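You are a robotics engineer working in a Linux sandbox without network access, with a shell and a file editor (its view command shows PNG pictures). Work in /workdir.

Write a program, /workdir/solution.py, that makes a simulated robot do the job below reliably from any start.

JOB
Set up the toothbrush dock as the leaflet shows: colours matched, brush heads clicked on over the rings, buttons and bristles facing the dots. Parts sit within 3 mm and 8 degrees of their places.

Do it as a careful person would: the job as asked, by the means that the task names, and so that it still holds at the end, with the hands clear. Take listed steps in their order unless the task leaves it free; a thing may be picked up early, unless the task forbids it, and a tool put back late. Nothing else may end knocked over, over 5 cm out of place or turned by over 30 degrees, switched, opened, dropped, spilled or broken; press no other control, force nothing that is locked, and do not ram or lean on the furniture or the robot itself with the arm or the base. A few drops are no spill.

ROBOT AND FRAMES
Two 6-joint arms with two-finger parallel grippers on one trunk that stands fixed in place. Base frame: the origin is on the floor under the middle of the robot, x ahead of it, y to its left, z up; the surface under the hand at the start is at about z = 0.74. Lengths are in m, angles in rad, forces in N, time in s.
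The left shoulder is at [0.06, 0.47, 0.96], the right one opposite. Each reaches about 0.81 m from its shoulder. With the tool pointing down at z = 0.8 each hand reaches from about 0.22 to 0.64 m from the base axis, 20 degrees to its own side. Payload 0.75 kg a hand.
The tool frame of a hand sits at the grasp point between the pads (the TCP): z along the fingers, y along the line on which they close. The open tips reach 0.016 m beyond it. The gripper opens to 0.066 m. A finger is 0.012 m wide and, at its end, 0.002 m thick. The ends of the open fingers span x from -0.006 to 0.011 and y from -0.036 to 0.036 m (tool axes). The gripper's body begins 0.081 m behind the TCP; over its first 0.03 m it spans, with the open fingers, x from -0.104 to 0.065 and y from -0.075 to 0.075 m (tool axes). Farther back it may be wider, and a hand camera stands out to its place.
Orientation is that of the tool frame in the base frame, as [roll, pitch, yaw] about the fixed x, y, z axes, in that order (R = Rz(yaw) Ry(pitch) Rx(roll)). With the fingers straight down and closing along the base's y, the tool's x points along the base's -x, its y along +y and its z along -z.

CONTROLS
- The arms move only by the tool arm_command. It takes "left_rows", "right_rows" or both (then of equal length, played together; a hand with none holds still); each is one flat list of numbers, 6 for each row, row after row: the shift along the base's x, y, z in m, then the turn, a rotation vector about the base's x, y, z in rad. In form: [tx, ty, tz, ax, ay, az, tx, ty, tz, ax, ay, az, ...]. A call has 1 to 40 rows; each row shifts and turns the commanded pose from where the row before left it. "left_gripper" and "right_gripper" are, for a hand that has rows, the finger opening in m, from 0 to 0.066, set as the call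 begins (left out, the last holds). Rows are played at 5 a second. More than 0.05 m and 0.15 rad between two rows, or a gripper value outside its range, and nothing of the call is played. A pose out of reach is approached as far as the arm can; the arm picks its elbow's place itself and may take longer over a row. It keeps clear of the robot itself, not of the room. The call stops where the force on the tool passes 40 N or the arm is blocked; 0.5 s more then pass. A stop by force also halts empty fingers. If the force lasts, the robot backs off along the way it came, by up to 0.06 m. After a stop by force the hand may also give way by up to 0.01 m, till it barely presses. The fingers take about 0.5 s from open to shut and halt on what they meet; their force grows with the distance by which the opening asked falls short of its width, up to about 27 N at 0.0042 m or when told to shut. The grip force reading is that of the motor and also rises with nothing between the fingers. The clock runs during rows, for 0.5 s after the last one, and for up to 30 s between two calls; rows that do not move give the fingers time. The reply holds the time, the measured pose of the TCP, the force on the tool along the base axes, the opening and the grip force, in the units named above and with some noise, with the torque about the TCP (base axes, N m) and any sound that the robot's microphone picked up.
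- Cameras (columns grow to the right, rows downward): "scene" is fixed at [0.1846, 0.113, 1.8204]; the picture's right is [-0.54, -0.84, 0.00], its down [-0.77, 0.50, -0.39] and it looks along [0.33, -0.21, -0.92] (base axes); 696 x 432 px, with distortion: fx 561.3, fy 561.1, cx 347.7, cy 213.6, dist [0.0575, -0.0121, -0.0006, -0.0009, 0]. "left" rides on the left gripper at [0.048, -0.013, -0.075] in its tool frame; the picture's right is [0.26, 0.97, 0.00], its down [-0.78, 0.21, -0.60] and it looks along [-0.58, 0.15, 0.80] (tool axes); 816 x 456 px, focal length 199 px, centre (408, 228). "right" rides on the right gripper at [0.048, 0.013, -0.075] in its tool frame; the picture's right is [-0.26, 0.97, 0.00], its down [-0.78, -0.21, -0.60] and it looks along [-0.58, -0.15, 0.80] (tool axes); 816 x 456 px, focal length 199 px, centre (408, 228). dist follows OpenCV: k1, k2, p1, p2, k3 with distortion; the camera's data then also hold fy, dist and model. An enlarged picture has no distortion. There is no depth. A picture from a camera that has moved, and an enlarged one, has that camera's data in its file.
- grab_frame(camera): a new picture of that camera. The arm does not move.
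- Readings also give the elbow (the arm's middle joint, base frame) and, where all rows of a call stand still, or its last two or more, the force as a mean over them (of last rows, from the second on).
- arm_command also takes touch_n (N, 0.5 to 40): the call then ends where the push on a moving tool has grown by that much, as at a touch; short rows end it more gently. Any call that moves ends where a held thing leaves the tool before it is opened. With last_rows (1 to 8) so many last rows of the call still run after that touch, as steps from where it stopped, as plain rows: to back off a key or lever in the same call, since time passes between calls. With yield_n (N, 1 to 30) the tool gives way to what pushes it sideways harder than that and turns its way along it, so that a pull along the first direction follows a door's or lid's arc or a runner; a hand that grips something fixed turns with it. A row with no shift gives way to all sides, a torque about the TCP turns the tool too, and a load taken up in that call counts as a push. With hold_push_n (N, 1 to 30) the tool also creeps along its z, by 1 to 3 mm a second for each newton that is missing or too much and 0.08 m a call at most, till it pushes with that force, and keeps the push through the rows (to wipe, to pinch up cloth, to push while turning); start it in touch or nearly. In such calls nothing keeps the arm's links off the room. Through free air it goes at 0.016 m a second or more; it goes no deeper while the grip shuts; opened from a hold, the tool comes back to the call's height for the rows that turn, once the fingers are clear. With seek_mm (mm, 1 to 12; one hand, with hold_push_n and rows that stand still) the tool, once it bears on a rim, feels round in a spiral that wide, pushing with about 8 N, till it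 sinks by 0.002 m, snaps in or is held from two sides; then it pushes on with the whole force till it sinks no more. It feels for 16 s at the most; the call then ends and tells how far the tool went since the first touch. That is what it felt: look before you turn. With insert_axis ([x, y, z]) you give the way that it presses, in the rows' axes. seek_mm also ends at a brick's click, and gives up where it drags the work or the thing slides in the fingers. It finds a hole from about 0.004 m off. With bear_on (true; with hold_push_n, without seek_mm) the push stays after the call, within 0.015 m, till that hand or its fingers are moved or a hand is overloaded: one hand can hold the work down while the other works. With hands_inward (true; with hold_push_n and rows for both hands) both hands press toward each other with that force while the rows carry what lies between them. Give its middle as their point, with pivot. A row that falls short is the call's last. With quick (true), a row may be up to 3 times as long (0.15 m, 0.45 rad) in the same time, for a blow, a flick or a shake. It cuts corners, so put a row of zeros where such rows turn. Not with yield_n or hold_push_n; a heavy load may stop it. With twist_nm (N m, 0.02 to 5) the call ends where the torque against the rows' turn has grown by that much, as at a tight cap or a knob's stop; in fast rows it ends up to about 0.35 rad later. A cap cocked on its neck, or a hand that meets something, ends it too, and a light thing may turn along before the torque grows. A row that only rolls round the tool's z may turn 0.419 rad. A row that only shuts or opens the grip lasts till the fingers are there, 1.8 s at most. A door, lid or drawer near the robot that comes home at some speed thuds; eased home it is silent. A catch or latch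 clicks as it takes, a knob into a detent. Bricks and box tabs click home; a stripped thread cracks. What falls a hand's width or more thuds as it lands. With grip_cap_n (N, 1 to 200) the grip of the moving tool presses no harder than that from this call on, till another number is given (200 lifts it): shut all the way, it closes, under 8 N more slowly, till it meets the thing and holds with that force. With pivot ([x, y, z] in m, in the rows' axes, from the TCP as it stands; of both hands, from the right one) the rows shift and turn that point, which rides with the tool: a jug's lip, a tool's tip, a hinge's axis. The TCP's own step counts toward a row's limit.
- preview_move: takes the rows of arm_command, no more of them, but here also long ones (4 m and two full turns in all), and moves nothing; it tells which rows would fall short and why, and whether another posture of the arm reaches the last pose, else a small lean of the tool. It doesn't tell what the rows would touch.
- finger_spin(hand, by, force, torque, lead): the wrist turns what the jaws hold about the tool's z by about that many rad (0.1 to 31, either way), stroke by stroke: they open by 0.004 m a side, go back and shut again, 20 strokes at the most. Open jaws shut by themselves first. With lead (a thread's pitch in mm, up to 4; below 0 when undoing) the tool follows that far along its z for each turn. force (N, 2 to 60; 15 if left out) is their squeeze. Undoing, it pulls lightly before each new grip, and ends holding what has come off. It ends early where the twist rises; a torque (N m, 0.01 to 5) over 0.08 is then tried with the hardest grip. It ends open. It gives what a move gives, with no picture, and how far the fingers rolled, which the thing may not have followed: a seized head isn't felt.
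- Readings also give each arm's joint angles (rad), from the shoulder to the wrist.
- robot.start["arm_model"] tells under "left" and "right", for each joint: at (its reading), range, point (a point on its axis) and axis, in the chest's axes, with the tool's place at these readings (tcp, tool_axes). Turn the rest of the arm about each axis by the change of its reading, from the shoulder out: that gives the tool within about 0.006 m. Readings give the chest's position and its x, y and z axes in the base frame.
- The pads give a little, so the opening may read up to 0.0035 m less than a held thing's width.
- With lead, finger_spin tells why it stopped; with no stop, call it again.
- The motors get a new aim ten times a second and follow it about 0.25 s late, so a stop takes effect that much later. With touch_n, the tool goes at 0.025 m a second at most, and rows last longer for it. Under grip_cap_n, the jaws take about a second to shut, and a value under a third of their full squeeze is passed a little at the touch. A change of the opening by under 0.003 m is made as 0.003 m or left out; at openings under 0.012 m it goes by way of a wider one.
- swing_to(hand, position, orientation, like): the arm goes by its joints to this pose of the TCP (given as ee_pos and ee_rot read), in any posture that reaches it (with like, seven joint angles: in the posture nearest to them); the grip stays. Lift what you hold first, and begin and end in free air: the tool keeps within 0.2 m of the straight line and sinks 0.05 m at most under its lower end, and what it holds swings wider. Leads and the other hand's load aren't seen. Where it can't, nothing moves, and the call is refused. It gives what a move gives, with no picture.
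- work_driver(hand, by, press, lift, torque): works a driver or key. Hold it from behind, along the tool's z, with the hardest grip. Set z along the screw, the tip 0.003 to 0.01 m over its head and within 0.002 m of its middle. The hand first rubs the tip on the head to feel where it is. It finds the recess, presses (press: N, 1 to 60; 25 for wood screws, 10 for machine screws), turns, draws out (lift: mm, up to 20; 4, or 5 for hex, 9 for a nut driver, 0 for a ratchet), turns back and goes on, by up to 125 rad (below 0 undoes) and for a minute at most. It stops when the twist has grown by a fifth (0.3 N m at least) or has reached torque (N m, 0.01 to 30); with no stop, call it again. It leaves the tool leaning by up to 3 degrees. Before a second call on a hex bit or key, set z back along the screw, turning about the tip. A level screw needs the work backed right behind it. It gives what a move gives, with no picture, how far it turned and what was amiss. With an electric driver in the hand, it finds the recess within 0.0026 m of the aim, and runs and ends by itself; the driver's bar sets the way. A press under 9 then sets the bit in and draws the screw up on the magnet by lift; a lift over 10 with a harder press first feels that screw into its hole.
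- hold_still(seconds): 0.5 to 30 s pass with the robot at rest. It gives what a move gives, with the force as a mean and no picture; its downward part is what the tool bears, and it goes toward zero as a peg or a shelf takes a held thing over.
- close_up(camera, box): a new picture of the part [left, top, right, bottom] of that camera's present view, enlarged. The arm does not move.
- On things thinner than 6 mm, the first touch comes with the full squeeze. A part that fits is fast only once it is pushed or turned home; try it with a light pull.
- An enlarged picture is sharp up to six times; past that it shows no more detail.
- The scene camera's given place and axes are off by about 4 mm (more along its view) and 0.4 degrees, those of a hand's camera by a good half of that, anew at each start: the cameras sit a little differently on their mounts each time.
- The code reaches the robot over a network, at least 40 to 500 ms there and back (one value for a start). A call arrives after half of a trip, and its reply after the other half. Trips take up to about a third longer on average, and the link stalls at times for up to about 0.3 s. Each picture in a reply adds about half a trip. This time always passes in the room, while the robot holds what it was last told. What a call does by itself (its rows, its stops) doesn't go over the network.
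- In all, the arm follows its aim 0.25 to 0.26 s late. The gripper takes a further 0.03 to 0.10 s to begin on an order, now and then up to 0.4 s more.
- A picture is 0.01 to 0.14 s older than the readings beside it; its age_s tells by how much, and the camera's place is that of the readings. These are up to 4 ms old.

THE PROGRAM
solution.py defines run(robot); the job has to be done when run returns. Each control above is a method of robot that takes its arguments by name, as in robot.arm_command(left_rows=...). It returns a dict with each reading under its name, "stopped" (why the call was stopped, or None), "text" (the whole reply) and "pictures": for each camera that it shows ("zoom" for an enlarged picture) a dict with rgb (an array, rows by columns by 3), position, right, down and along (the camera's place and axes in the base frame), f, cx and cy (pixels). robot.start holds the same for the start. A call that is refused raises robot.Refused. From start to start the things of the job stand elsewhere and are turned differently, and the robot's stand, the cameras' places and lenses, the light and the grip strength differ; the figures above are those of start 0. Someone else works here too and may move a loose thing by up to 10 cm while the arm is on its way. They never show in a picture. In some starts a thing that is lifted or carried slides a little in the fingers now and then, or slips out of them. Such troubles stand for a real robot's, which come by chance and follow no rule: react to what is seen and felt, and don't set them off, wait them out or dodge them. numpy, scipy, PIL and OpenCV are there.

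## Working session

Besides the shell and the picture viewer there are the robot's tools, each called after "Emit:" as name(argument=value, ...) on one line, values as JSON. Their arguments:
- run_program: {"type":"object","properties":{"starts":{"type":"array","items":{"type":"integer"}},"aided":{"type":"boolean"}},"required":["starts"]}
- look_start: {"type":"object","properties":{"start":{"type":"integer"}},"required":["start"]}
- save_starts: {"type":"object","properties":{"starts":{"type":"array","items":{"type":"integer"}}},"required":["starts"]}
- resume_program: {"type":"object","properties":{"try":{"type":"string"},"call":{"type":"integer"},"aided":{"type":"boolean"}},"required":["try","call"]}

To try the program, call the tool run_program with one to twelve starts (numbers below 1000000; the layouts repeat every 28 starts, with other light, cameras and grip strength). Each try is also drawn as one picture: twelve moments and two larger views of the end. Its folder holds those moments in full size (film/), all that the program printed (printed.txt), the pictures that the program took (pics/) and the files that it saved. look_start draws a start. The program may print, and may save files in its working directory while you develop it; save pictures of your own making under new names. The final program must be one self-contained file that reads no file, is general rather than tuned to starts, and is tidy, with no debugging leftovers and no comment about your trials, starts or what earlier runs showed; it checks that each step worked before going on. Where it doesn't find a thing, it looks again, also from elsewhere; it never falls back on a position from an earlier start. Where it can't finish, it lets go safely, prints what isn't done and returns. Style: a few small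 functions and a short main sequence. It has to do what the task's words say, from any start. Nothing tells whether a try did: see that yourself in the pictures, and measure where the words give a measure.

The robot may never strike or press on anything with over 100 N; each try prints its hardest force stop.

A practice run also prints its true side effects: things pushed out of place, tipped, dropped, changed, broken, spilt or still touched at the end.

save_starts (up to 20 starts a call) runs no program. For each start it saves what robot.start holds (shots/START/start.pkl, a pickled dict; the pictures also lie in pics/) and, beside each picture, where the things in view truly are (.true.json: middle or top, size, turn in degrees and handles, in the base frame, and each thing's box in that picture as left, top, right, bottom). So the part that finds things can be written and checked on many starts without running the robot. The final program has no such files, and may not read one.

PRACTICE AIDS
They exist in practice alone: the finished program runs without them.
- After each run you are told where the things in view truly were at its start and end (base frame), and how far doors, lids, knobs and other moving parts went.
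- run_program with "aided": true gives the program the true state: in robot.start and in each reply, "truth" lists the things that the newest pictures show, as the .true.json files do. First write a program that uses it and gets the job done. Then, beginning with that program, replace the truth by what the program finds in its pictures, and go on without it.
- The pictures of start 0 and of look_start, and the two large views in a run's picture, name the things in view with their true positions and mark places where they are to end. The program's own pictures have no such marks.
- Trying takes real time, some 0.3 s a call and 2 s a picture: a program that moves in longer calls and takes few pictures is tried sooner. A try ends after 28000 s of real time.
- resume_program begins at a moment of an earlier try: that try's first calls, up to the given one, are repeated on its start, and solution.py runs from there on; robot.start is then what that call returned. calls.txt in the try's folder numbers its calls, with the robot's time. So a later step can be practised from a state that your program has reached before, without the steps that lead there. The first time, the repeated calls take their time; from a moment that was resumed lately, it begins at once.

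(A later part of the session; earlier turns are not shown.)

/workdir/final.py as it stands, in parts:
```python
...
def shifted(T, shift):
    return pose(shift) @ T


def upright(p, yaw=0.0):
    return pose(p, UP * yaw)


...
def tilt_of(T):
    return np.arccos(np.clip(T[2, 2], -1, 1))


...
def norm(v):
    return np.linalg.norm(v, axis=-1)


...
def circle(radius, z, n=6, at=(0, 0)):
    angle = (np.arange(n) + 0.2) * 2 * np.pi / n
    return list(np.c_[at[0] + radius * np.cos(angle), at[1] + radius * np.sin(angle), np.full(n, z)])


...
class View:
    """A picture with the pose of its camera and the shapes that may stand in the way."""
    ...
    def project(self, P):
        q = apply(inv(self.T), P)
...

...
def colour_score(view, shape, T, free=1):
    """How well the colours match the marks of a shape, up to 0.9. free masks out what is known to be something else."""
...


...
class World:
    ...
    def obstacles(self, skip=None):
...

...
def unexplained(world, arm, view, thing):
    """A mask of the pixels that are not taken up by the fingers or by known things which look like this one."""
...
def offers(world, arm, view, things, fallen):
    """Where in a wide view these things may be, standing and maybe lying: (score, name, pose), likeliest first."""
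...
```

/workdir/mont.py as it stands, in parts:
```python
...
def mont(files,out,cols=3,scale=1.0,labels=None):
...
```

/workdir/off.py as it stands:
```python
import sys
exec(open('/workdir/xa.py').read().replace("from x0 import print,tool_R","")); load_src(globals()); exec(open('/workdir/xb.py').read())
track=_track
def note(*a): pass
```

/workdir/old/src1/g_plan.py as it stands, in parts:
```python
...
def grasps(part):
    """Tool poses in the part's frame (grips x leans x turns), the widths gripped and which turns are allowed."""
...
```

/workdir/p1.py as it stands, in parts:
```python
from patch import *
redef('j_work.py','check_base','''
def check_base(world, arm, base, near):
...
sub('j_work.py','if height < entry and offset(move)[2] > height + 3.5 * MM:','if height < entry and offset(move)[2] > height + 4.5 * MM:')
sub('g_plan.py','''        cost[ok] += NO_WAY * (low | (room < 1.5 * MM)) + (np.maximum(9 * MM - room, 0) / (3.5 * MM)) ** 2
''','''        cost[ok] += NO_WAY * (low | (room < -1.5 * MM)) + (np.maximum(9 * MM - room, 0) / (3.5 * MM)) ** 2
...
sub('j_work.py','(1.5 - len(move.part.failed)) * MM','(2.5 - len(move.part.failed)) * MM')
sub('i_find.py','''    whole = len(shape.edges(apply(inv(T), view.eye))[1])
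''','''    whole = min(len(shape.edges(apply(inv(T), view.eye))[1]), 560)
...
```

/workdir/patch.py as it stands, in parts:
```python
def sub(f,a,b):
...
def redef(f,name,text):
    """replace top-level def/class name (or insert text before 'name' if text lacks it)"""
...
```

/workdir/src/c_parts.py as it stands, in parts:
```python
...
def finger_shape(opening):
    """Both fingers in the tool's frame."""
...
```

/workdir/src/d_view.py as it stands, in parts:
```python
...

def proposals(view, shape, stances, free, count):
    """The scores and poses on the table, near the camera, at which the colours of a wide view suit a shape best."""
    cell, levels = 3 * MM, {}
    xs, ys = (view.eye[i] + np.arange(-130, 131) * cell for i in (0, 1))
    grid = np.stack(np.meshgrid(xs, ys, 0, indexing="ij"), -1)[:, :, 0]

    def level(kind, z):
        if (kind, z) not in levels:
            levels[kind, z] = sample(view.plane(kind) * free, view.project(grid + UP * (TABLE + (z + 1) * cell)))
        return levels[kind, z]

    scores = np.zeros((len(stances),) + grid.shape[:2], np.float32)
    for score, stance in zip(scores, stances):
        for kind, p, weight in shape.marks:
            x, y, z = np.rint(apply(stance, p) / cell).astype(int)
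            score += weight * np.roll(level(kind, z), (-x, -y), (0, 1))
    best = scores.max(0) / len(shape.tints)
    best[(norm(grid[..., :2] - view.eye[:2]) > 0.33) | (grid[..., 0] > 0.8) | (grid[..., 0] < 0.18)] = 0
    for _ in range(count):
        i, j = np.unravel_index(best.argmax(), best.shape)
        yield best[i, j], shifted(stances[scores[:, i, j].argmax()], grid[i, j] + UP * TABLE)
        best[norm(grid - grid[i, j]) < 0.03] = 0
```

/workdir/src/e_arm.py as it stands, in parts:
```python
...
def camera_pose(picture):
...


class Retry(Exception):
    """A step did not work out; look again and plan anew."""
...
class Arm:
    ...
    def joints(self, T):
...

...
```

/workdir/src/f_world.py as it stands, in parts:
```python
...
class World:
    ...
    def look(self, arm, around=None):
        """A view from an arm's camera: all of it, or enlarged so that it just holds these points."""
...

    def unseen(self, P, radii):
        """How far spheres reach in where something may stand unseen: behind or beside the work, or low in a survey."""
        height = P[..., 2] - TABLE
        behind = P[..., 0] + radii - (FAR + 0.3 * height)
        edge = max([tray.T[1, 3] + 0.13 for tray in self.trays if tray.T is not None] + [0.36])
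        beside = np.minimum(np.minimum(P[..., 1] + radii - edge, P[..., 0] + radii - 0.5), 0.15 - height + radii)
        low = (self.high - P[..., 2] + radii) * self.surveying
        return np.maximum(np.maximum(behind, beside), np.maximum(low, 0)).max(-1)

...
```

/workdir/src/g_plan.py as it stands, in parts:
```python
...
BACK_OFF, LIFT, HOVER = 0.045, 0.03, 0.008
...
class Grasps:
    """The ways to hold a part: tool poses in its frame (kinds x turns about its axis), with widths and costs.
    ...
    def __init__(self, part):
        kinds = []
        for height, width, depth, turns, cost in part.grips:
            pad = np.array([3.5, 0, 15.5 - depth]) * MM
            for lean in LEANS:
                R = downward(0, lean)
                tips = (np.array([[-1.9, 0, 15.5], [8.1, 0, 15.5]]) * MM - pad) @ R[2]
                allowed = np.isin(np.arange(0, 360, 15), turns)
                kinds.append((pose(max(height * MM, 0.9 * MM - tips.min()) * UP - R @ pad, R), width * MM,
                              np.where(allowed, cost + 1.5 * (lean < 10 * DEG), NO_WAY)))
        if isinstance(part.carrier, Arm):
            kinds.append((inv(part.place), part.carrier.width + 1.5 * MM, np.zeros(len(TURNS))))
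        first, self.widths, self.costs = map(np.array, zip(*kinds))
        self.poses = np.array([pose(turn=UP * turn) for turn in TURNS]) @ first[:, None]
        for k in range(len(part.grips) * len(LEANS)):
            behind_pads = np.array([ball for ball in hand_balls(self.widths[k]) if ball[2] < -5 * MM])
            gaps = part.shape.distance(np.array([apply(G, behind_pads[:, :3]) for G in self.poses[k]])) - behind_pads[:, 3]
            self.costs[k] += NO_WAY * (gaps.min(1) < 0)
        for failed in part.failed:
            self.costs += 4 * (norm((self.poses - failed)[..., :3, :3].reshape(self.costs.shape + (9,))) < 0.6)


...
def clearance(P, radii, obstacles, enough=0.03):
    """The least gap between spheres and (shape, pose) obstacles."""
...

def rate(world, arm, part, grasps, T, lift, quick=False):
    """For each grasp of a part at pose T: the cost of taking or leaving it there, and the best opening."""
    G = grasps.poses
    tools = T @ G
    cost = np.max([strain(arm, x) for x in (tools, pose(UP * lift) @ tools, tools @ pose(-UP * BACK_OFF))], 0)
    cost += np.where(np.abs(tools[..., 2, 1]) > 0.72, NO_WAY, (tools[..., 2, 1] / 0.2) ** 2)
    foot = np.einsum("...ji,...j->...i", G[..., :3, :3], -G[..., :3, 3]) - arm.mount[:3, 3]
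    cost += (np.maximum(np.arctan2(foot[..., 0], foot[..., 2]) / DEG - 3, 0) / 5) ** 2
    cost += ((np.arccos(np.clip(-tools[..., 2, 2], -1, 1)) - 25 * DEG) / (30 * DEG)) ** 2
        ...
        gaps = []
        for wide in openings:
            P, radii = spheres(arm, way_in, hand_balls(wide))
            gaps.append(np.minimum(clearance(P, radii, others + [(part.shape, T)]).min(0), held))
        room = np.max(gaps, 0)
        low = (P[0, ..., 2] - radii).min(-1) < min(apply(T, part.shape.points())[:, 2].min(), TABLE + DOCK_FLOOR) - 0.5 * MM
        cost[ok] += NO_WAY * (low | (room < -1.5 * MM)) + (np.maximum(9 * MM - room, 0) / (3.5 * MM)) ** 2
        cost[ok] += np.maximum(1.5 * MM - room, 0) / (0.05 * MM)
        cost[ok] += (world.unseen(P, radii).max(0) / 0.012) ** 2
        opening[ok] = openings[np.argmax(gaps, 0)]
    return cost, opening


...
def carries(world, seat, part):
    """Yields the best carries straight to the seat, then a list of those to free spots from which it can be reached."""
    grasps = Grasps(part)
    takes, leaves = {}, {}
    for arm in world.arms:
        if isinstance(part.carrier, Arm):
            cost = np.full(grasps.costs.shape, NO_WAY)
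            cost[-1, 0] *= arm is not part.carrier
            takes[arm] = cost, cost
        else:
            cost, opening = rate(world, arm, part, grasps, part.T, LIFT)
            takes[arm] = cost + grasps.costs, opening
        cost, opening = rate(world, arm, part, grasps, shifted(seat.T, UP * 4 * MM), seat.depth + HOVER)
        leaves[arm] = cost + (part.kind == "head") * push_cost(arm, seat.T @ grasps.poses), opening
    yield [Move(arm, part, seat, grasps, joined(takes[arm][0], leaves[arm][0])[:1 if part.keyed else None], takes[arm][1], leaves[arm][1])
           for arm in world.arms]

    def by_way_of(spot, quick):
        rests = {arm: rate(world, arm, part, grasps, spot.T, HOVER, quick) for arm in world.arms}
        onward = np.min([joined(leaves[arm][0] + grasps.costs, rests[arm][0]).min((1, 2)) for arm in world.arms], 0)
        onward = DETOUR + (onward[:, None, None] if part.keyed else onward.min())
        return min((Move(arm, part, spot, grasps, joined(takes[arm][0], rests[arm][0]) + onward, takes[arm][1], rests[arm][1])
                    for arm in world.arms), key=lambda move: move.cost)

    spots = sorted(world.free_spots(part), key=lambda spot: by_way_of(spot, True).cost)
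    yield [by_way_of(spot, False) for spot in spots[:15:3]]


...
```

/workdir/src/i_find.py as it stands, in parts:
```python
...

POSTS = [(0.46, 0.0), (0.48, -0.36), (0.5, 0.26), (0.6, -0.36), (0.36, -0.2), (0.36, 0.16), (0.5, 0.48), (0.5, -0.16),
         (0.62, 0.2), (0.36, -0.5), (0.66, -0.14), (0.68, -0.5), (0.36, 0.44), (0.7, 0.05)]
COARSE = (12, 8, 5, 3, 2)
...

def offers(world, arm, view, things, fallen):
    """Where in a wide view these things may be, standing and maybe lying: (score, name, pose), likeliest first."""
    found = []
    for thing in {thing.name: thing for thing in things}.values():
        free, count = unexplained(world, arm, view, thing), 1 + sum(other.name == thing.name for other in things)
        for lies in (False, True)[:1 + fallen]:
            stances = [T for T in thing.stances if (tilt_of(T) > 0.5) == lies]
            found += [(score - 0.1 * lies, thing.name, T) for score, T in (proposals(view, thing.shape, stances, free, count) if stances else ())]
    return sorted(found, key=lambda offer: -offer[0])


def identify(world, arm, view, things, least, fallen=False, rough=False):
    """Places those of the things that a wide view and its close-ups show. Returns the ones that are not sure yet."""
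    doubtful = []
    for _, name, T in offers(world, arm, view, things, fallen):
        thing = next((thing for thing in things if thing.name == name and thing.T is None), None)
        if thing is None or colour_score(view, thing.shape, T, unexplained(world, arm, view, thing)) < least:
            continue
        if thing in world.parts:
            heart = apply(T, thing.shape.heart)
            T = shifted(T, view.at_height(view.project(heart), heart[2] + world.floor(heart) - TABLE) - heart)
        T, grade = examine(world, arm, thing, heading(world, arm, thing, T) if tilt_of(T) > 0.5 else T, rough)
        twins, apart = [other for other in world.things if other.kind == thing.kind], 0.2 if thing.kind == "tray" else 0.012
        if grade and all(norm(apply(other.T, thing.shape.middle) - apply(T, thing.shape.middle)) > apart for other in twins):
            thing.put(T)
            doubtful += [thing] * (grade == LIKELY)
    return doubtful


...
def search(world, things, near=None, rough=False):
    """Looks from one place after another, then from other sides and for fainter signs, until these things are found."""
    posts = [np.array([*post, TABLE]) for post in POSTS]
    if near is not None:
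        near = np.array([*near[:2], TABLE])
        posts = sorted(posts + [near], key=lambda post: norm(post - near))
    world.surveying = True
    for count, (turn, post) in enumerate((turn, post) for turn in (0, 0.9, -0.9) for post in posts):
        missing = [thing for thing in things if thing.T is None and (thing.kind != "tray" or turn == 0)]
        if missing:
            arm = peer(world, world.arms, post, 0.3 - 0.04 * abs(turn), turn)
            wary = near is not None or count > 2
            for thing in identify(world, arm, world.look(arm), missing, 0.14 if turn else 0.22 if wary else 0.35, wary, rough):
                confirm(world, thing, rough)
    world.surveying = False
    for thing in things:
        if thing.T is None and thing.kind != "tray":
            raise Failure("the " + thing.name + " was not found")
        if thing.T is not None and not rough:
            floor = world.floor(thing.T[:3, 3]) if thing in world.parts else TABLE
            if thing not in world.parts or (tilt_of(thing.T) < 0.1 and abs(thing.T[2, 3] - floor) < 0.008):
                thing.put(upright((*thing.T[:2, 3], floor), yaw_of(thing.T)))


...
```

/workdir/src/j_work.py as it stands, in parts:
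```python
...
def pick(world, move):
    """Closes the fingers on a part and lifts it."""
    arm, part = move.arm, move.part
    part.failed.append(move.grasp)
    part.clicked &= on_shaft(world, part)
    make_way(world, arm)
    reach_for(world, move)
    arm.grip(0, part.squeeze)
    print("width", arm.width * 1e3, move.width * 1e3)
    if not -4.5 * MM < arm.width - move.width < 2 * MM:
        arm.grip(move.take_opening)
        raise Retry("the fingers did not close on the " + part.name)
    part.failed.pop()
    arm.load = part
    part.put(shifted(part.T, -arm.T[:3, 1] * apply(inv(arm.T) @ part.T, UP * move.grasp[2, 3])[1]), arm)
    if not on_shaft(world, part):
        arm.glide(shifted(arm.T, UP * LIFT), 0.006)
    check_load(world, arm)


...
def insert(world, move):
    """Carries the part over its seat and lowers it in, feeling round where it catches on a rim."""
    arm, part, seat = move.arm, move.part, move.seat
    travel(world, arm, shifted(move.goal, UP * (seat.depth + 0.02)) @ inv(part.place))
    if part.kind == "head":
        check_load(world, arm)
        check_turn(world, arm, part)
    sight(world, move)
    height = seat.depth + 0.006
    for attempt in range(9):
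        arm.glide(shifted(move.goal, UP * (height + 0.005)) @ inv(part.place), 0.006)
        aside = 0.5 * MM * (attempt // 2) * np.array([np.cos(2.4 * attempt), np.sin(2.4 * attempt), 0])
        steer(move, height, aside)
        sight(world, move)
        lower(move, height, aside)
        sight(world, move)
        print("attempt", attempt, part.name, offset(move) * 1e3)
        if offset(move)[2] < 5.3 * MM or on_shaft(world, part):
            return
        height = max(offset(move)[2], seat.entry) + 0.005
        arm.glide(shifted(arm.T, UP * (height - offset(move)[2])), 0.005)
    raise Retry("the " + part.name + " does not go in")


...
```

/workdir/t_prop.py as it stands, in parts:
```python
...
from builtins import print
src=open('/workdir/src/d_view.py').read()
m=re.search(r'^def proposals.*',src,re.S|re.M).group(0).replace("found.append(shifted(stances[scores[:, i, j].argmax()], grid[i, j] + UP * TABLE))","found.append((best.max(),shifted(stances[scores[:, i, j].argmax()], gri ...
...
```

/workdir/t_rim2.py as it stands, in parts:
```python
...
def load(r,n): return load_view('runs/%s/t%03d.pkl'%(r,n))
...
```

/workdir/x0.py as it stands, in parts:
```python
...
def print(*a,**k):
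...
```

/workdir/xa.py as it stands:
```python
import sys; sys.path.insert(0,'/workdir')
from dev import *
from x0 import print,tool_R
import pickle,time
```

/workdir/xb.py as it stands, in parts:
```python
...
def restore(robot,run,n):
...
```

View /workdir/v/a.png

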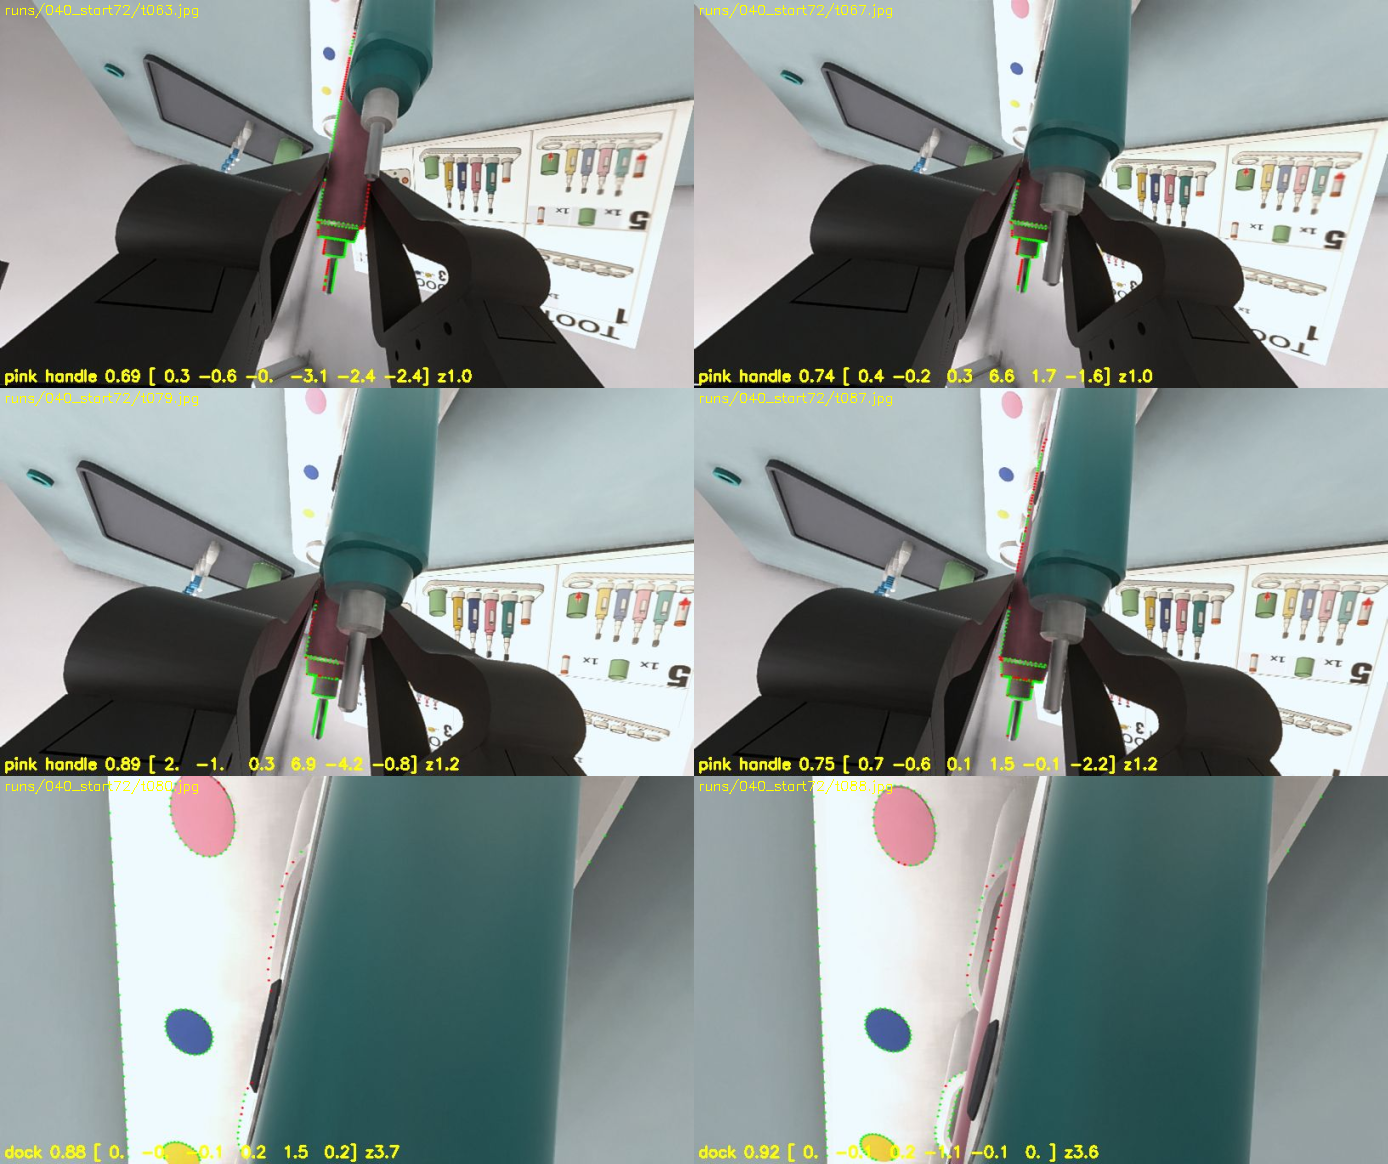

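```bash
cd /workdir && cat > t_ring64.py <<'E'
exec(open('off.py').read())
np.set_printoptions(precision=1,suppress=True,linewidth=190)
w=restore(None,'040_start64',358)
ring=[p for p in w.parts if p.name=='pink ring'][0]; seat=[s for s in w.seats if s.name=='pink ring'][0]
print(ring.T[:3,3]*1e3,tilt_of(ring.T)/DEG,[t.T[:3,3] for t in w.trays])
g=Grasps(ring); arm=w.arms[1]
print('costs',g.costs.min(1))
c,o=rate(w,arm,ring,g,ring.T,LIFT); print('take',c.min(1)); print('quick',rate(w,arm,ring,g,ring.T,LIFT,True)[0].min(1))
for a in w.arms:
    c,o=rate(w,a,ring,g,shifted(seat.T,UP*.004),seat.depth+HOVER); print('leave',c.min(1))
E
python3 t_ring64.py; grep "pink ring" runs/040_start64/out.txt | grep TRUE | cut -c1-170 | head -8
```

```text
[796.3 -77.7 747.5] 97.13828655793094 [array([ 0.5, -0.4,  0.7]), array([0.5, 0.2, 0.7])]
costs [1.5 1.5 0.  0.  0.  0.  0.  0.  0. ]
take [1003.  1005.8 1003.6 1002.  1001.1 1000.5 1000.1 1000.  1000.4]
quick [1003.  1005.8 1003.6 1002.  1001.1 1000.5 1000.1 1000.  1000.4]
leave [2.3 3.9 2.3 2.2 2.6 3.2 4.2 5.6 8.2]
leave [   3.6 1000.7 1000.1    2.1    2.4    3.2    4.3    5.7    8.4]
  t018 c51 pink ring no 25/115/115 col 0.66 z5.9 at [544.5 188.2 740.2] yaw -0 tilt 0 lead -65 TRUE [ -15.5 -424.2    0.1] dyaw 110.0 tilt 0
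  t019 c52 pink ring no 19/117/117 col 0.58 z6.0 at [588.8 213.6 739.4] yaw 0 tilt 0 lead -79 TRUE [ -59.8 -449.6    0.9] dyaw 109.8 tilt 0
  t049 c112 pink ring no 38/79/79 col 0.77 z6.0 at [765.8 -93.1 751. ] yaw -178 tilt 102 lead -3 TRUE [-236.6 -146.5   -6.2] dyaw -72.1 tilt 0
  t050 c113 pink ring no 20/117/117 col 0.57 z6.0 at [772.  -84.4 740.6] yaw -0 tilt 0 lead -77 TRUE [-243.  -151.6   -0.3] dyaw 110.0 tilt 0
  t051 c115 pink ring OK 75/95/95 col 0.18 z6.0 at [796.3 -77.7 747.5] yaw 19 tilt 97 lead 55 TRUE [-268.5 -154.8   -3. ] dyaw 91.3 tilt 0
  t133 c363 pink ring no 29/79/79 col 0.70 z6.0 at [759.3 -94.5 750. ] yaw -179 tilt 101 lead -21 TRUE [-250.1  133.8  141.7] dyaw -164.6 tilt 0
  t134 c365 pink ring OK 59/89/89 col 0.18 z6.0 at [791.8 -86.5 749.2] yaw -159 tilt 81 lead 29 TRUE [-281.5  126.   141.3] dyaw 174.7 tilt 0
  t135 c370 pink ring no 30/79/79 col 0.75 z6.0 at [760.5 -92.5 748.5] yaw -176 tilt 100 lead -19 TRUE [-251.3  131.8  143.1] dyaw -168.4 tilt 0
```

```bash
cd /workdir && P=runs/040_start64; python3 mont.py v/a.png 2 0.7 $P/t049.jpg $P/t051.jpg $P/t134.jpg $P/t018.jpg; sed -n '1,/checkpoint 115/p' $P/out.txt | cut -c1-150 | tail -42
```

```text
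  t028 c64 head OK 73/98/98 col 0.75 z5.7 at [ 470.9 -400.8  740.8] yaw -91 tilt 0 lead 51 TRUE [-0.2  7.9  4.2] dyaw 0.5 tilt 0
  t029 c65 head OK 98/137/137 col 0.87 z5.8 at [ 470.  -445.4  740.5] yaw -91 tilt 0 lead 49 TRUE [-0.2  8.4  4.5] dyaw -0.5 tilt 0
  t030 c66 head OK 61/92/92 col 0.75 z6.0 at [ 471.4 -356.3  744.2] yaw -90 tilt 1 lead 53 TRUE [-1.   7.3  0.8] dyaw -0.8 tilt 0
  t031 c67 yellow ring OK 101/107/107 col 0.53 z6.0 at [ 426.3 -437.3  745.6] yaw -1 tilt 0 lead 95 TRUE [ 2.6  6.4 -0.4] dyaw 38.0 tilt 0
  t032 c68 tray OK 238/283/437 col 0.56 z1.8 at [ 466.  -378.4  739.6] yaw 89 tilt 0 lead 265 TRUE [1.9 7.5 4.2] dyaw -179.9 tilt 0
  t033 c69 blue ring OK 92/112/112 col 0.86 z6.0 at [ 527.9 -243.9  740. ] yaw 1 tilt 0 lead 72 TRUE [1.1 7.9 0.3] dyaw 109.5 tilt 0
  t034 c70 beaker OK 130/142/142 col 0.46 z4.3 at [ 567.2 -415.6  743.9] yaw -3 tilt 1 lead 118 TRUE [2.1 8.5 1.1] dyaw -43.7 tilt 0
  route 0.00 ends 25 free 25 lift 0.00
  route 0.00 ends 25 free 25 lift 0.00
  t035 c74 pink handle OK 189/212/326 col 0.43 z3.9 at [541.6 190.1 746.4] yaw -86 tilt 0 lead 33 TRUE [-5.4  6.2 -0.4] dyaw -0.1 tilt 0
  t036 c75 blue handle maybe 191/232/250 col 0.41 z4.4 at [472.1 185.4 745.9] yaw -86 tilt 0 lead 0 TRUE [-6.1  6.   0.1] dyaw -0.1 tilt 0
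  t037 c76 yellow handle OK 217/252/273 col 0.32 z4.1 at [534.2 298.7 746.7] yaw -86 tilt 0 lead 23 TRUE [-6.1  7.6 -0.7] dyaw 0.2 tilt 0
  t038 c77 timer OK 93/107/107 col 0.33 z4.9 at [434.7 250.6 745.4] yaw 1 tilt 1 lead 79 TRUE [-6.3  7.2 -0.2] dyaw 29.4 tilt 0
  t039 c78 teal ring no 16/102/102 col 0.42 z6.0 at [461.5 290.2 740.8] yaw -0 tilt 0 lead -70 TRUE [  67.5 -526.2   -0.6] dyaw 110.1 tilt 0
  t040 c79 teal handle maybe 130/143/152 col 0.27 z3.5 at [464.7 294.1 746.3] yaw -86 tilt 0 lead 3 TRUE [-6.8  7.1 -0.3] dyaw 0.1 tilt 0
  route 0.00 ends 25 free 25 lift 0.00
  t041 c81 blue handle OK 269/307/336 col 0.29 z2.7 at [470.6 184.9 745.6] yaw -86 tilt 0 lead 44 TRUE [-4.7  6.1  0.4] dyaw 0.2 tilt 0
  route 0.00 ends 25 free 25 lift 0.00
  t042 c83 teal handle OK 264/308/335 col 0.30 z2.7 at [464.4 295.3 746.4] yaw -86 tilt 0 lead 52 TRUE [-6.1  5.8 -0.4] dyaw -0.0 tilt 0
  route 0.00 ends 25 free 25 lift 0.00
  route 0.00 ends 25 free 25 lift 0.00
  t043 c87 tray no 18/276/401 col 0.09 z2.2 at [ 805.5 -260.4  740.1] yaw 106 tilt 0 lead 20 TRUE [-337.4 -110.6    3.7] dyaw 163.1 tilt 0
  t044 c88 tray no 52/311/402 col 0.27 z2.3 at [ 826.7 -458.3  740. ] yaw 95 tilt 0 lead 11 TRUE [-358.7   87.3    3.8] dyaw 174.1 tilt 0
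  route 0.00 ends 25 free 25 lift 0.00
  t045 c91 teal ring OK 106/114/114 col 0.90 z6.0 at [ 383.  -395.1  745.8] yaw -0 tilt 0 lead 98 TRUE [ 1.   5.1 -0.6] dyaw -177.9 tilt 0
  t046 c92 tray no 1/102/390 col 0.10 z1.9 at [189.4 105.8 740. ] yaw 121 tilt 0 lead 7 TRUE [ 278.6 -476.8    3.7] dyaw 148.3 tilt 0
  t047 c93 tray no 2/86/387 col 0.05 z2.0 at [163.4 118.7 740. ] yaw 34 tilt 0 lead 7 TRUE [ 304.6 -489.7    3.8] dyaw -125.4 tilt 0
  route 0.00 ends 25 free 25 lift 0.00
  route 0.00 ends 25 free 25 lift 0.00
  t048 c97 tray OK 219/321/435 col 0.53 z1.7 at [462.4 239.8 740.3] yaw 94 tilt 0 lead 115 TRUE [-5.4  6.2  2.5] dyaw -179.8 tilt 0
  route 0.00 ends 25 free 25 lift 0.00
  route 0.00 ends 25 free 25 lift 0.00
  route 0.00 ends 25 free 25 lift 0.00
  route 0.00 ends 25 free 25 lift 0.00
  route 0.00 ends 25 free 25 lift 0.00
  route 0.00 ends 25 free 25 lift 0.00
  route 0.00 ends 25 free 25 lift 0.00
  route 0.00 ends 25 free 25 lift 0.00
  t049 c112 pink ring no 38/79/79 col 0.77 z6.0 at [765.8 -93.1 751. ] yaw -178 tilt 102 lead -3 TRUE [-236.6 -146.5   -6.2] dyaw -72.1 tilt 0
  t050 c113 pink ring no 20/117/117 col 0.57 z6.0 at [772.  -84.4 740.6] yaw -0 tilt 0 lead -77 TRUE [-243.  -151.6   -0.3] dyaw 110.0 tilt 0
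  t051 c115 pink ring OK 75/95/95 col 0.18 z6.0 at [796.3 -77.7 747.5] yaw 19 tilt 97 lead 55 TRUE [-268.5 -154.8   -3. ] dyaw 91.3 tilt 0
== checkpoint 115 survey 270
```

View /workdir/v/a.png

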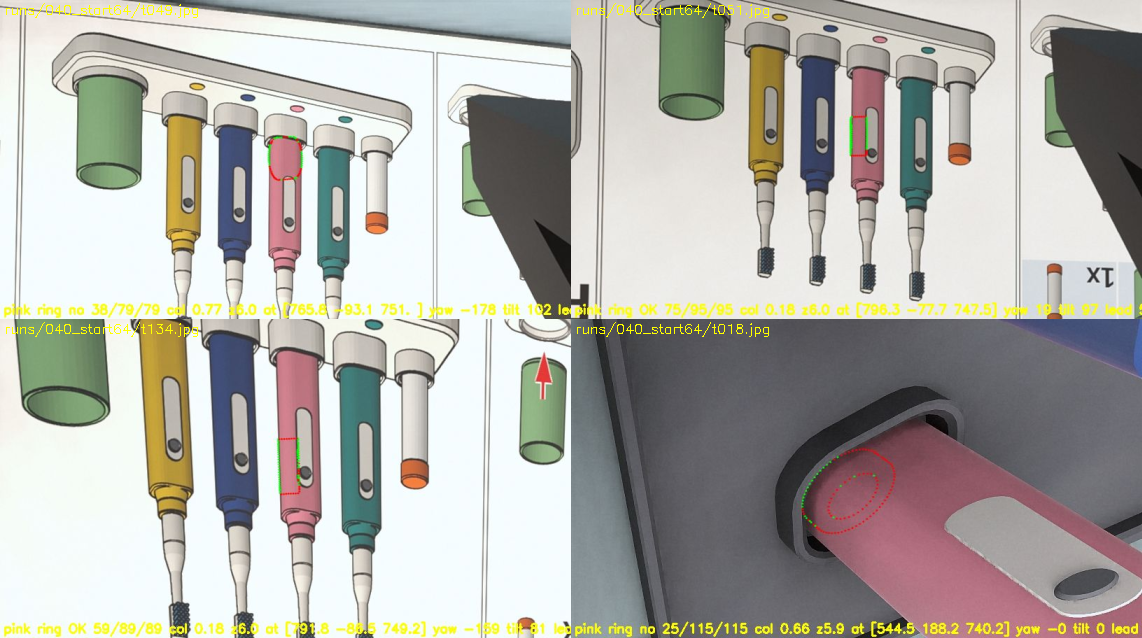

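```bash
cd /workdir && cat > t_ring64.py <<'E'
exec(open('off.py').read())
import glob,json
np.set_printoptions(precision=2,suppress=True,linewidth=190)
w=restore(None,'040_start64',115)
ring=[p for p in w.parts if p.name=='pink ring'][0]; ring.put(None)
true=upright((.311,-.391,.74))
ims=[]
for f in sorted(glob.glob('runs/040_start64/pics/*t.json')):
    n=int(f.split('/')[-1].split('_')[0]); side=f.split('_')[-1][:-5]
    if not 55<n<135: continue
    pic=json.load(open(f)); pic['rgb']=cv2.imread(f[:-4]+'png')[...,::-1]
    arm=w.arms[side=='right']; arm.read=arm.joints(camera_pose(pic)@inv(arm.given_mount)); arm.width=.066
    v=View(pic,arm.T@arm.mount,w.white[arm],w.obstacles()+[(finger_shape(arm.width),arm.T)])
    fr=unexplained(w,arm,v,ring); uv=v.project(true[:3,3])
    print(n,side,v.eye,'true uv',uv,'score %.2f'%colour_score(v,ring.shape,true,fr),[('%.2f'%s,T[:2,3]) for s,nm,T in offers(w,arm,v,[ring],False)])
    if (uv>0).all() and (uv<v.size).all(): im=pic['rgb'][...,::-1].copy(); cv2.circle(im,tuple(int(x) for x in uv),14,(0,0,255),1); ims.append(im)
from mont import mont
mont(ims[:6],'v/a.png',2,.8)
E
python3 t_ring64.py; grep -h "ring \(OK\|maybe\)" runs/0[34]*/out.txt | grep TRUE | awk '{for(i=1;i<=NF;i++) if($i=="col") print substr($(i+1),1,3), $3}' | sort | uniq -c | tr '\n' ';'
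```

```text
58 left [0.38 0.08 1.02] true uv [155.58 143.03] score 0.70 [('0.05', array([ 0.24, -0.22])), ('0.02', array([ 0.24, -0.18]))]
77 right [ 0.44 -0.37  1.04] true uv [ 380.11 -128.45] score 0.00 [('0.00', array([ 0.05, -0.76])), ('0.00', array([ 0.05, -0.76]))]
91 left [0.47 0.28 1.04] true uv [-136.54   97.94] score 0.00 [('0.02', array([0.44, 0.26])), ('0.01', array([0.42, 0.14]))]
106 right [ 0.53 -0.38  1.03] true uv [ 330.97 -974.76] score 0.00 [('0.09', array([ 0.8 , -0.23])), ('0.03', array([ 0.77, -0.24]))]
111 right [ 0.34 -0.22  1.04] true uv [257.96 -68.5 ] score 0.00 [('0.03', array([0.21, 0.06])), ('0.02', array([0.25, 0.05]))]
119 left [0.33 0.18 1.04] true uv [149.21 247.72] score 0.33 [('0.05', array([ 0.22, -0.12])), ('0.04', array([0.24, 0.11]))]
123 left [0.46 0.48 1.04] true uv [-6922.44 -4111.33] score 0.00 [('0.04', array([0.54, 0.78])), ('0.04', array([0.42, 0.74]))]
127 right [ 0.44 -0.2   1.03] true uv [  25.33 -511.92] score 0.00 [('0.01', array([0.46, 0.05])), ('0.01', array([0.46, 0.08]))]
131 left [0.52 0.26 1.02] true uv [-329.85  -76.83] score 0.00 [('0.01', array([0.52, 0.15])), ('0.01', array([0.58, 0.34]))]
134 right [ 0.32 -0.5   1.04] true uv [501.    28.39] score 0.28 [('0.25', array([ 0.31, -0.39])), ('0.03', array([ 0.23, -0.61]))]
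     13 0.1 pink;      2 0.1 yellow;     10 0.2 pink;      1 0.2 teal;      2 0.2 yellow;      3 0.3 blue;      2 0.3 pink;      1 0.3 teal;      2 0.3 yellow;      5 0.4 blue;      3 0.4 pink;      2 0.4 teal;      5 0.4 yellow;      1 0.5 blue;      1 0.5 pink;      2 0.5 teal;      4 0.5 yellow;      4 0.6 blue;      1 0.6 pink;      4 0.6 teal;      4 0.6 yellow;      8 0.7 blue;      6 0.7 pink;      3 0.7 teal;      4 0.7 yellow;     10 0.8 blue;      4 0.8 pink;     17 0.8 teal;      9 0.8 yellow;     10 0.9 pink;      1 0.9 teal;      2 0.9 yellow;
```

View /workdir/v/a.png

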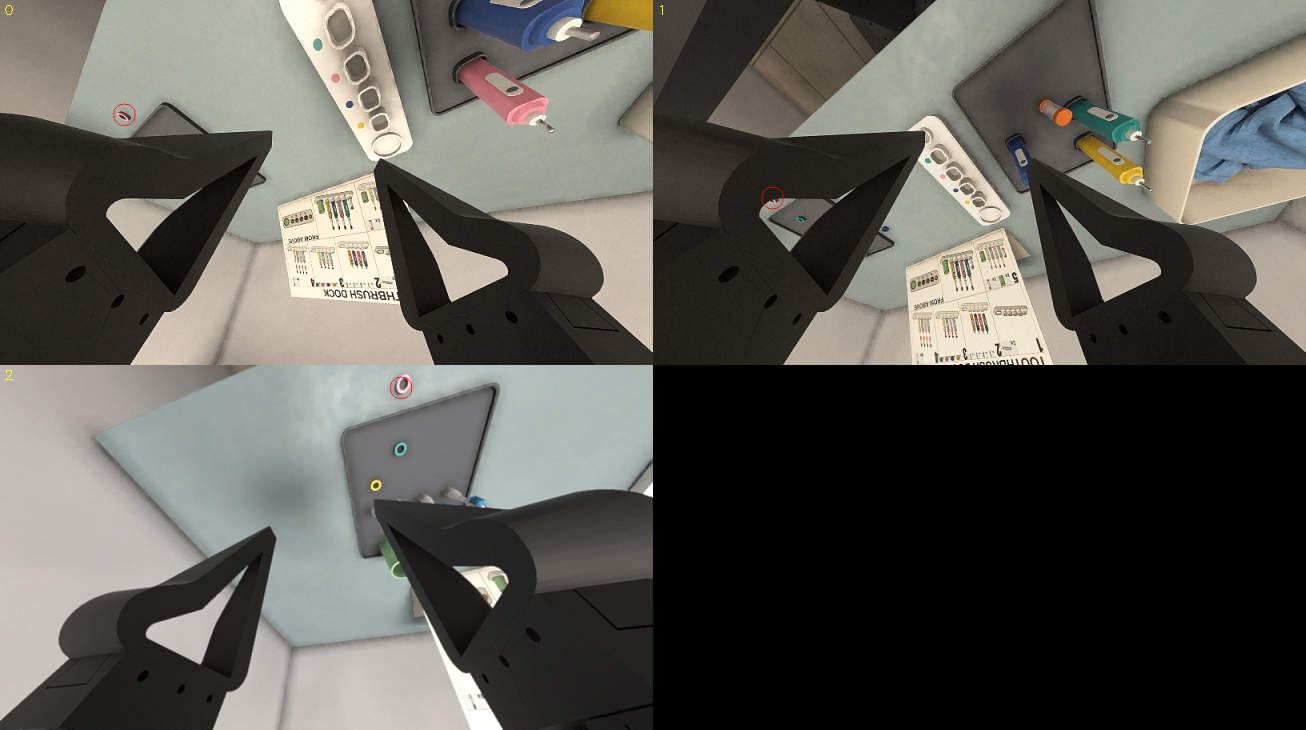

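```bash
cd /workdir && ls t_*.py | tr '\n' ' '; grep -h " \(OK\|maybe\) .*tilt [6-9][0-9] \| \(OK\|maybe\) .*tilt 1[01][0-9] " runs/0[234]*/out.txt | cut -c1-150 | awk '{$1="";$2="";print}' | cut -c1-140 | head -40; cat t_plan.py 2>/dev/null | head -40
```

```text
t_b.py t_c.py t_col.py t_dock.py t_dr.py t_dr2.py t_err.py t_err2.py t_ex.py t_ex2.py t_f.py t_f2.py t_f3.py t_f4.py t_face.py t_face2.py t_fr.py t_fr2.py t_fr3.py t_g.py t_gl.py t_gl2.py t_h.py t_hb.py t_hv.py t_k.py t_lay.py t_mount.py t_mount2.py t_mv.py t_neck.py t_p1.py t_p2.py t_parts.py t_plan.py t_plan2.py t_prop.py t_q.py t_rg.py t_rim.py t_rim2.py t_ring64.py t_roll.py t_roll2.py t_roll3.py t_route.py t_snap.py t_top.py t_tray.py t_tray2.py t_v.py t_y.py   yellow handle OK 200/233/233 col 0.43 z5.4 at [411.4 138. 765.1] yaw -49 tilt 97 lead 24
  pink handle OK 113/174/225 col 0.42 z3.5 at [ 436.9 -124.6 750.8] yaw -55 tilt 112 lead 25
  timer OK 91/122/122 col 0.28 z6.0 at [372.8 133.2 748.8] yaw -22 tilt 92 lead 60
  yellow handle maybe 90/96/250 col 0.40 z3.3 at [480.8 238.4 767.6] yaw -64 tilt 89 lead 7 TRUE [ 1.9 -0.3 -9.8] dyaw -52.9 tilt 89
  yellow handle OK 224/300/300 col 0.56 z2.3 at [477. 240.7 762.8] yaw -131 tilt 89 lead 25 TRUE [ 5.8 -2.5 -5.3] dyaw 14.5 tilt 89
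  yellow handle maybe 109/114/247 col 0.44 z3.3 at [473.5 227.8 758.3] yaw 153 tilt 87 lead 1 TRUE [ 3.5 2.1 -1.8] dyaw 54.9 tilt 87
  yellow handle OK 210/269/298 col 0.49 z2.8 at [471.1 230.9 757.7] yaw -151 tilt 86 lead 40 TRUE [ 6.2 -0.8 -2.7] dyaw -1.2 tilt 87
  beaker OK 113/124/124 col 0.35 z3.5 at [ 595. -178.6 763.9] yaw -2 tilt 80 lead 102 TRUE [ 1.5 -2. -0.8] dyaw 178.0 tilt 82
  timer OK 86/98/132 col 0.46 z3.5 at [324.2 289.1 748.6] yaw 93 tilt 69 lead 74 TRUE [ 4.6 0.4 -2.6] dyaw 47.8 tilt 105
  pink ring maybe 39/74/74 col 0.53 z6.0 at [775.6 12.8 749.1] yaw -164 tilt 83 lead 4
  pink ring maybe 39/77/77 col 0.74 z6.0 at [779.1 -47.7 749.3] yaw -11 tilt 93 lead 1
  pink ring maybe 52/95/95 col 0.18 z6.0 at [604. 168.4 748.5] yaw -6 tilt 89 lead 9 TRUE [-202.6 -431.6 -4.5] dyaw 26.1 tilt 0
  pink ring maybe 45/80/80 col 0.78 z6.0 at [ 770.4 -133.1 749.1] yaw 165 tilt 103 lead 10 TRUE [-254.3 -282.4 0.8] dyaw -6.0 tilt 0
  yellow ring maybe 46/79/79 col 0.63 z6.0 at [ 756.1 -127.8 749.5] yaw 162 tilt 97 lead 13 TRUE [-328.1 -223.8 -0.1] dyaw 25.7 tilt 0
  blue ring maybe 40/79/79 col 0.33 z6.0 at [735.8 423.9 748.1] yaw 44 tilt 81 lead 1 TRUE [-368.4 -616.3 -4.7] dyaw 137.8 tilt 0
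  yellow ring maybe 41/78/78 col 0.65 z6.0 at [708.3 -67.2 751.3] yaw 36 tilt 116 lead 4 TRUE [-192.3 -225. -0.7] dyaw 18.4 tilt 0
  yellow ring maybe 41/72/72 col 0.53 z6.0 at [ 700.3 -126.1 747.9] yaw -37 tilt 81 lead 10 TRUE [-180.1 -165.9 0.5] dyaw 91.4 tilt 0
  yellow ring maybe 40/78/78 col 0.70 z6.0 at [721.9 -40.7 749.1] yaw -178 tilt 99 lead 2 TRUE [-255.9 -205. -4.5] dyaw 132.1 tilt 0
  pink ring OK 75/95/95 col 0.18 z6.0 at [796.3 -77.7 747.5] yaw 19 tilt 97 lead 55 TRUE [-268.5 -154.8 -3. ] dyaw 91.3 tilt 0
  pink ring OK 59/89/89 col 0.18 z6.0 at [791.8 -86.5 749.2] yaw -159 tilt 81 lead 29 TRUE [-281.5 126. 141.3] dyaw 174.7 tilt 0
  pink ring maybe 51/94/94 col 0.25 z6.0 at [799.8 -81. 747.9] yaw -159 tilt 80 lead 8 TRUE [-289.5 120.5 142.5] dyaw 174.5 tilt 0
  pink ring OK 75/95/95 col 0.18 z6.0 at [796.6 -80.3 748.2] yaw -157 tilt 80 lead 55 TRUE [-286.1 119.9 142.1] dyaw 173.4 tilt 0
  pink ring maybe 50/82/82 col 0.18 z6.0 at [789.3 -86.7 747.7] yaw -159 tilt 81 lead 18 TRUE [-279. 126.2 142.7] dyaw 174.7 tilt 0
  pink ring OK 64/87/87 col 0.18 z6.0 at [784.3 -88.7 748.9] yaw -158 tilt 81 lead 41 TRUE [-274. 128.2 141.5] dyaw 174.5 tilt 0
  pink ring OK 75/94/94 col 0.17 z6.0 at [790.9 -83.9 746.3] yaw -157 tilt 80 lead 56 TRUE [-280.5 123.5 144. ] dyaw 173.4 tilt 0
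  pink ring maybe 47/82/82 col 0.20 z6.0 at [789.8 -85.9 748.2] yaw -158 tilt 81 lead 12 TRUE [-279.5 125.4 142.2] dyaw 174.5 tilt 0
  pink ring OK 66/87/87 col 0.18 z6.0 at [783.9 -89.1 749.6] yaw -159 tilt 81 lead 45 TRUE [-273.7 128.7 140.8] dyaw 174.7 tilt 0
  pink ring maybe 43/82/82 col 0.36 z6.0 at [807.4 -70.1 749.8] yaw 21 tilt 100 lead 4 TRUE [-299.8 116.5 141.8] dyaw -5.4 tilt 0
  pink ring maybe 57/95/95 col 0.18 z6.0 at [794.5 -73.5 750.2] yaw 21 tilt 99 lead 19 TRUE [-286.9 119.9 141.4] dyaw -4.9 tilt 0
  pink ring OK 61/94/94 col 0.19 z6.0 at [803.3 -83.9 751.2] yaw -160 tilt 82 lead 28 TRUE [-293. 123.4 139.3] dyaw 175.6 tilt 0
  pink ring maybe 56/94/94 col 0.24 z6.0 at [796.7 -81.7 747.7] yaw -158 tilt 80 lead 18 TRUE [-286.3 121.3 142.7] dyaw 174.3 tilt 0
  pink ring OK 78/94/94 col 0.18 z6.0 at [790.9 -83.3 749.2] yaw -158 tilt 80 lead 62 TRUE [-280.5 122.9 141.1] dyaw 174.2 tilt 0
  pink ring OK 53/83/83 col 0.18 z6.0 at [790.8 -85.7 748.6] yaw -159 tilt 81 lead 23 TRUE [-280.5 125.2 141.8] dyaw 174.6 tilt 0
  pink ring OK 73/95/95 col 0.19 z6.0 at [799.6 -76.6 748.4] yaw 18 tilt 98 lead 51 TRUE [-291.8 123.1 143.1] dyaw -2.4 tilt 0
  pink ring maybe 53/94/94 col 0.24 z6.0 at [795.9 -85.4 750.6] yaw -159 tilt 81 lead 12 TRUE [-285.6 124.9 139.9] dyaw 175.0 tilt 0
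  pink ring OK 60/95/95 col 0.21 z6.0 at [789. -86.5 750.1] yaw -157 tilt 80 lead 25 TRUE [-278.6 126.1 140.3] dyaw 173.3 tilt 0
  pink ring OK 65/95/95 col 0.24 z6.0 at [799. -73.1 748.8] yaw 20 tilt 98 lead 35 TRUE [-291.3 119.6 142.8] dyaw -3.7 tilt 0
  pink ring maybe 50/94/94 col 0.24 z6.0 at [795.8 -86. 749.9] yaw -160 tilt 81 lead 6 TRUE [-285.5 125.5 140.5] dyaw 176.4 tilt 0
  pink ring OK 59/94/94 col 0.20 z6.0 at [789.1 -87.1 751.7] yaw -159 tilt 81 lead 24 TRUE [-278.8 126.6 138.7] dyaw 175.5 tilt 0
  pink ring OK 60/87/87 col 0.25 z6.0 at [797.8 -73.6 749.8] yaw 21 tilt 100 lead 33 TRUE [-290.1 120.1 141.8] dyaw -4.8 tilt 0
exec(open('/workdir/xa.py').read()); load_src(globals()); exec(open('/workdir/xb.py').read())
from builtins import print
for s in map(int,sys.argv[1:]):
    w=fake_world(s); t=time.time(); out=[]
    for step in w.steps:
        for seat in sorted(step,key=lambda s:-norm(s.T[:3,3]-w.arms[1].shoulder)):
            o=''
            for k in range(3):
                m=plan(w,seat,[p for p in seat.parts if p.carrier is None]); o+='%s%.0f'%(m.arm.side[0],m.cost)
                if m.seat is seat or m.cost>=NO_WAY: seat.fill(m.part,seat.T); break
                m.part.put(m.goal)
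            out.append(o)
        out.append('|')
    print(s,' '.join(out),'%.0fs'%(time.time()-t),flush=True)
```

```bash
cd /workdir && python3 t_plan.py $(seq 0 27) > plan_old.txt 2>&1 &
cd /workdir && sleep 8 && python3 - <<'E'
from patch import *
sub('d_view.py','''def proposals(view, shape, stances, free, count):
    """The scores and poses on the table, near the camera, at which the colours of a wide view suit a shape best."""''',
'''def proposals(view, shape, stances, free, count, allowed):
    """The scores and allowed poses on the table, near the camera, at which the colours of a wide view suit a shape best."""''')
sub('d_view.py','''| (grid[..., 0] > 0.8) | (grid[..., 0] < 0.18)] = 0''','''| ~allowed(grid)] = 0''')
redef('i_find.py','offers','''def offers(world, arm, view, things, fallen):
    """Where in a wide view these things may stand, or those that may have fallen lie: (score, name, pose), likeliest first."""
    found = []
    for thing in {thing.name: thing for thing in things}.values():
        free, count = unexplained(world, arm, view, thing), 1 + sum(other.name == thing.name for other in things)
        for lies in (False, True)[:1 + (thing in fallen)]:
            stances = [T for T in thing.stances if (tilt_of(T) > 0.5) == lies]
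            if stances:
                places = proposals(view, thing.shape, stances, free, count, lambda P: world.within(P, 0.72 if lies else 0.78))
                found += [(score - 0.1 * lies, thing.name, T) for score, T in places]
    return sorted(found, key=lambda offer: -offer[0])
''')
sub('i_find.py','''least, fallen=False, rough=False):''','''least, fallen=(), rough=False):''')
sub('i_find.py','''unexplained(world, arm, view, thing)) < least:
            continue''','''unexplained(world, arm, view, thing)) < least / (1 + (thing.kind == "ring")):
            continue''')
sub('i_find.py','''            wary = near is not None or count > 2
            for thing in identify(world, arm, world.look(arm), missing, 0.14 if turn else 0.22 if wary else 0.35, wary, rough):''',
'''            wary = near is not None or count > 2
            fallen = [thing for thing in missing if near is not None or turn or (wary and thing.kind != "ring")]
            for thing in identify(world, arm, world.look(arm), missing, 0.14 if turn else 0.22 if wary else 0.35, fallen, rough):''')
sub('i_find.py','''(0.6, -0.36), (0.36, -0.2), (0.36, 0.16), (0.5, 0.48), (0.5, -0.16),
         (0.62, 0.2), (0.36, -0.5), (0.66''','''(0.6, -0.36), (0.36, -0.2), (0.33, -0.42), (0.36, 0.16), (0.5, 0.48),
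         (0.5, -0.16), (0.62, 0.2), (0.36, -0.55), (0.66''')
sub('f_world.py','''    def unseen(self''','''    def within(self, P, distance):
        """Which points lie in front of the robot and no farther than this from a shoulder, seen from above."""
        return (P[..., 0] > 0.18) & np.any([norm((P - arm.shoulder)[..., :2]) < distance for arm in self.arms], 0)

    def unseen(self''')
sub('g_plan.py','''        for failed in part.failed:
            self.costs += 4 * (norm((self.poses - failed)[..., :3, :3].reshape(self.costs.shape + (9,))) < 0.6)
''','''        alike = [norm((self.poses - failed)[..., :3, :3].reshape(self.costs.shape + (9,))) < 0.6 for failed in part.failed]
        self.costs += 4 * sum(alike) ** 2
''')
sub('g_plan.py','''def rate(world''','''def blindness(arm, tools, point, obstacles):
    """A cost for things that stand between the camera and a point."""
    eyes = (tools @ arm.mount)[..., None, :3, 3]
    sight_line = eyes + (point - eyes) * np.linspace(0.1, 0.85, 12)[:, None]
    return np.clip((6 * MM - clearance(sight_line, np.zeros(12), obstacles)) / (3 * MM), 0, 5)


def rate(world''')
sub('g_plan.py','''        cost[ok] += (world.unseen(P, radii).max(0) / 0.012) ** 2
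''','''        cost[ok] += (world.unseen(P, radii).max(0) / 0.012) ** 2 + blindness(arm, tools[ok], T[:3, 3] + UP * max(lift - HOVER, 0.008), others)
''')
sub('g_plan.py','''    takes, leaves = {}, {}
    for arm in world.arms:
        if isinstance(part.carrier, Arm):''','''    takes, leaves, held = {}, {}, isinstance(part.carrier, Arm)
    for arm in world.arms:
        if held:''')
sub('g_plan.py','''leaves[arm] = cost + (part.kind == "head")''','''leaves[arm] = cost + held * grasps.costs + (part.kind == "head")''')
sub('j_work.py','''    raise Retry("the " + part.name + " does not go in")''','''    part.failed.append(move.grasp)
    raise Retry("the " + part.name + " does not go in")''')
sub('j_work.py','for attempt in range(9):','for attempt in range(7):')
E
python3 t_plan.py $(seq 0 27) > plan_new.txt 2>&1; wait; paste -d'\n' plan_old.txt plan_new.txt
```

```text
Still running in the background as job /tmp/bash_jobs.1000/02f18c525eab (pid 12041).
```

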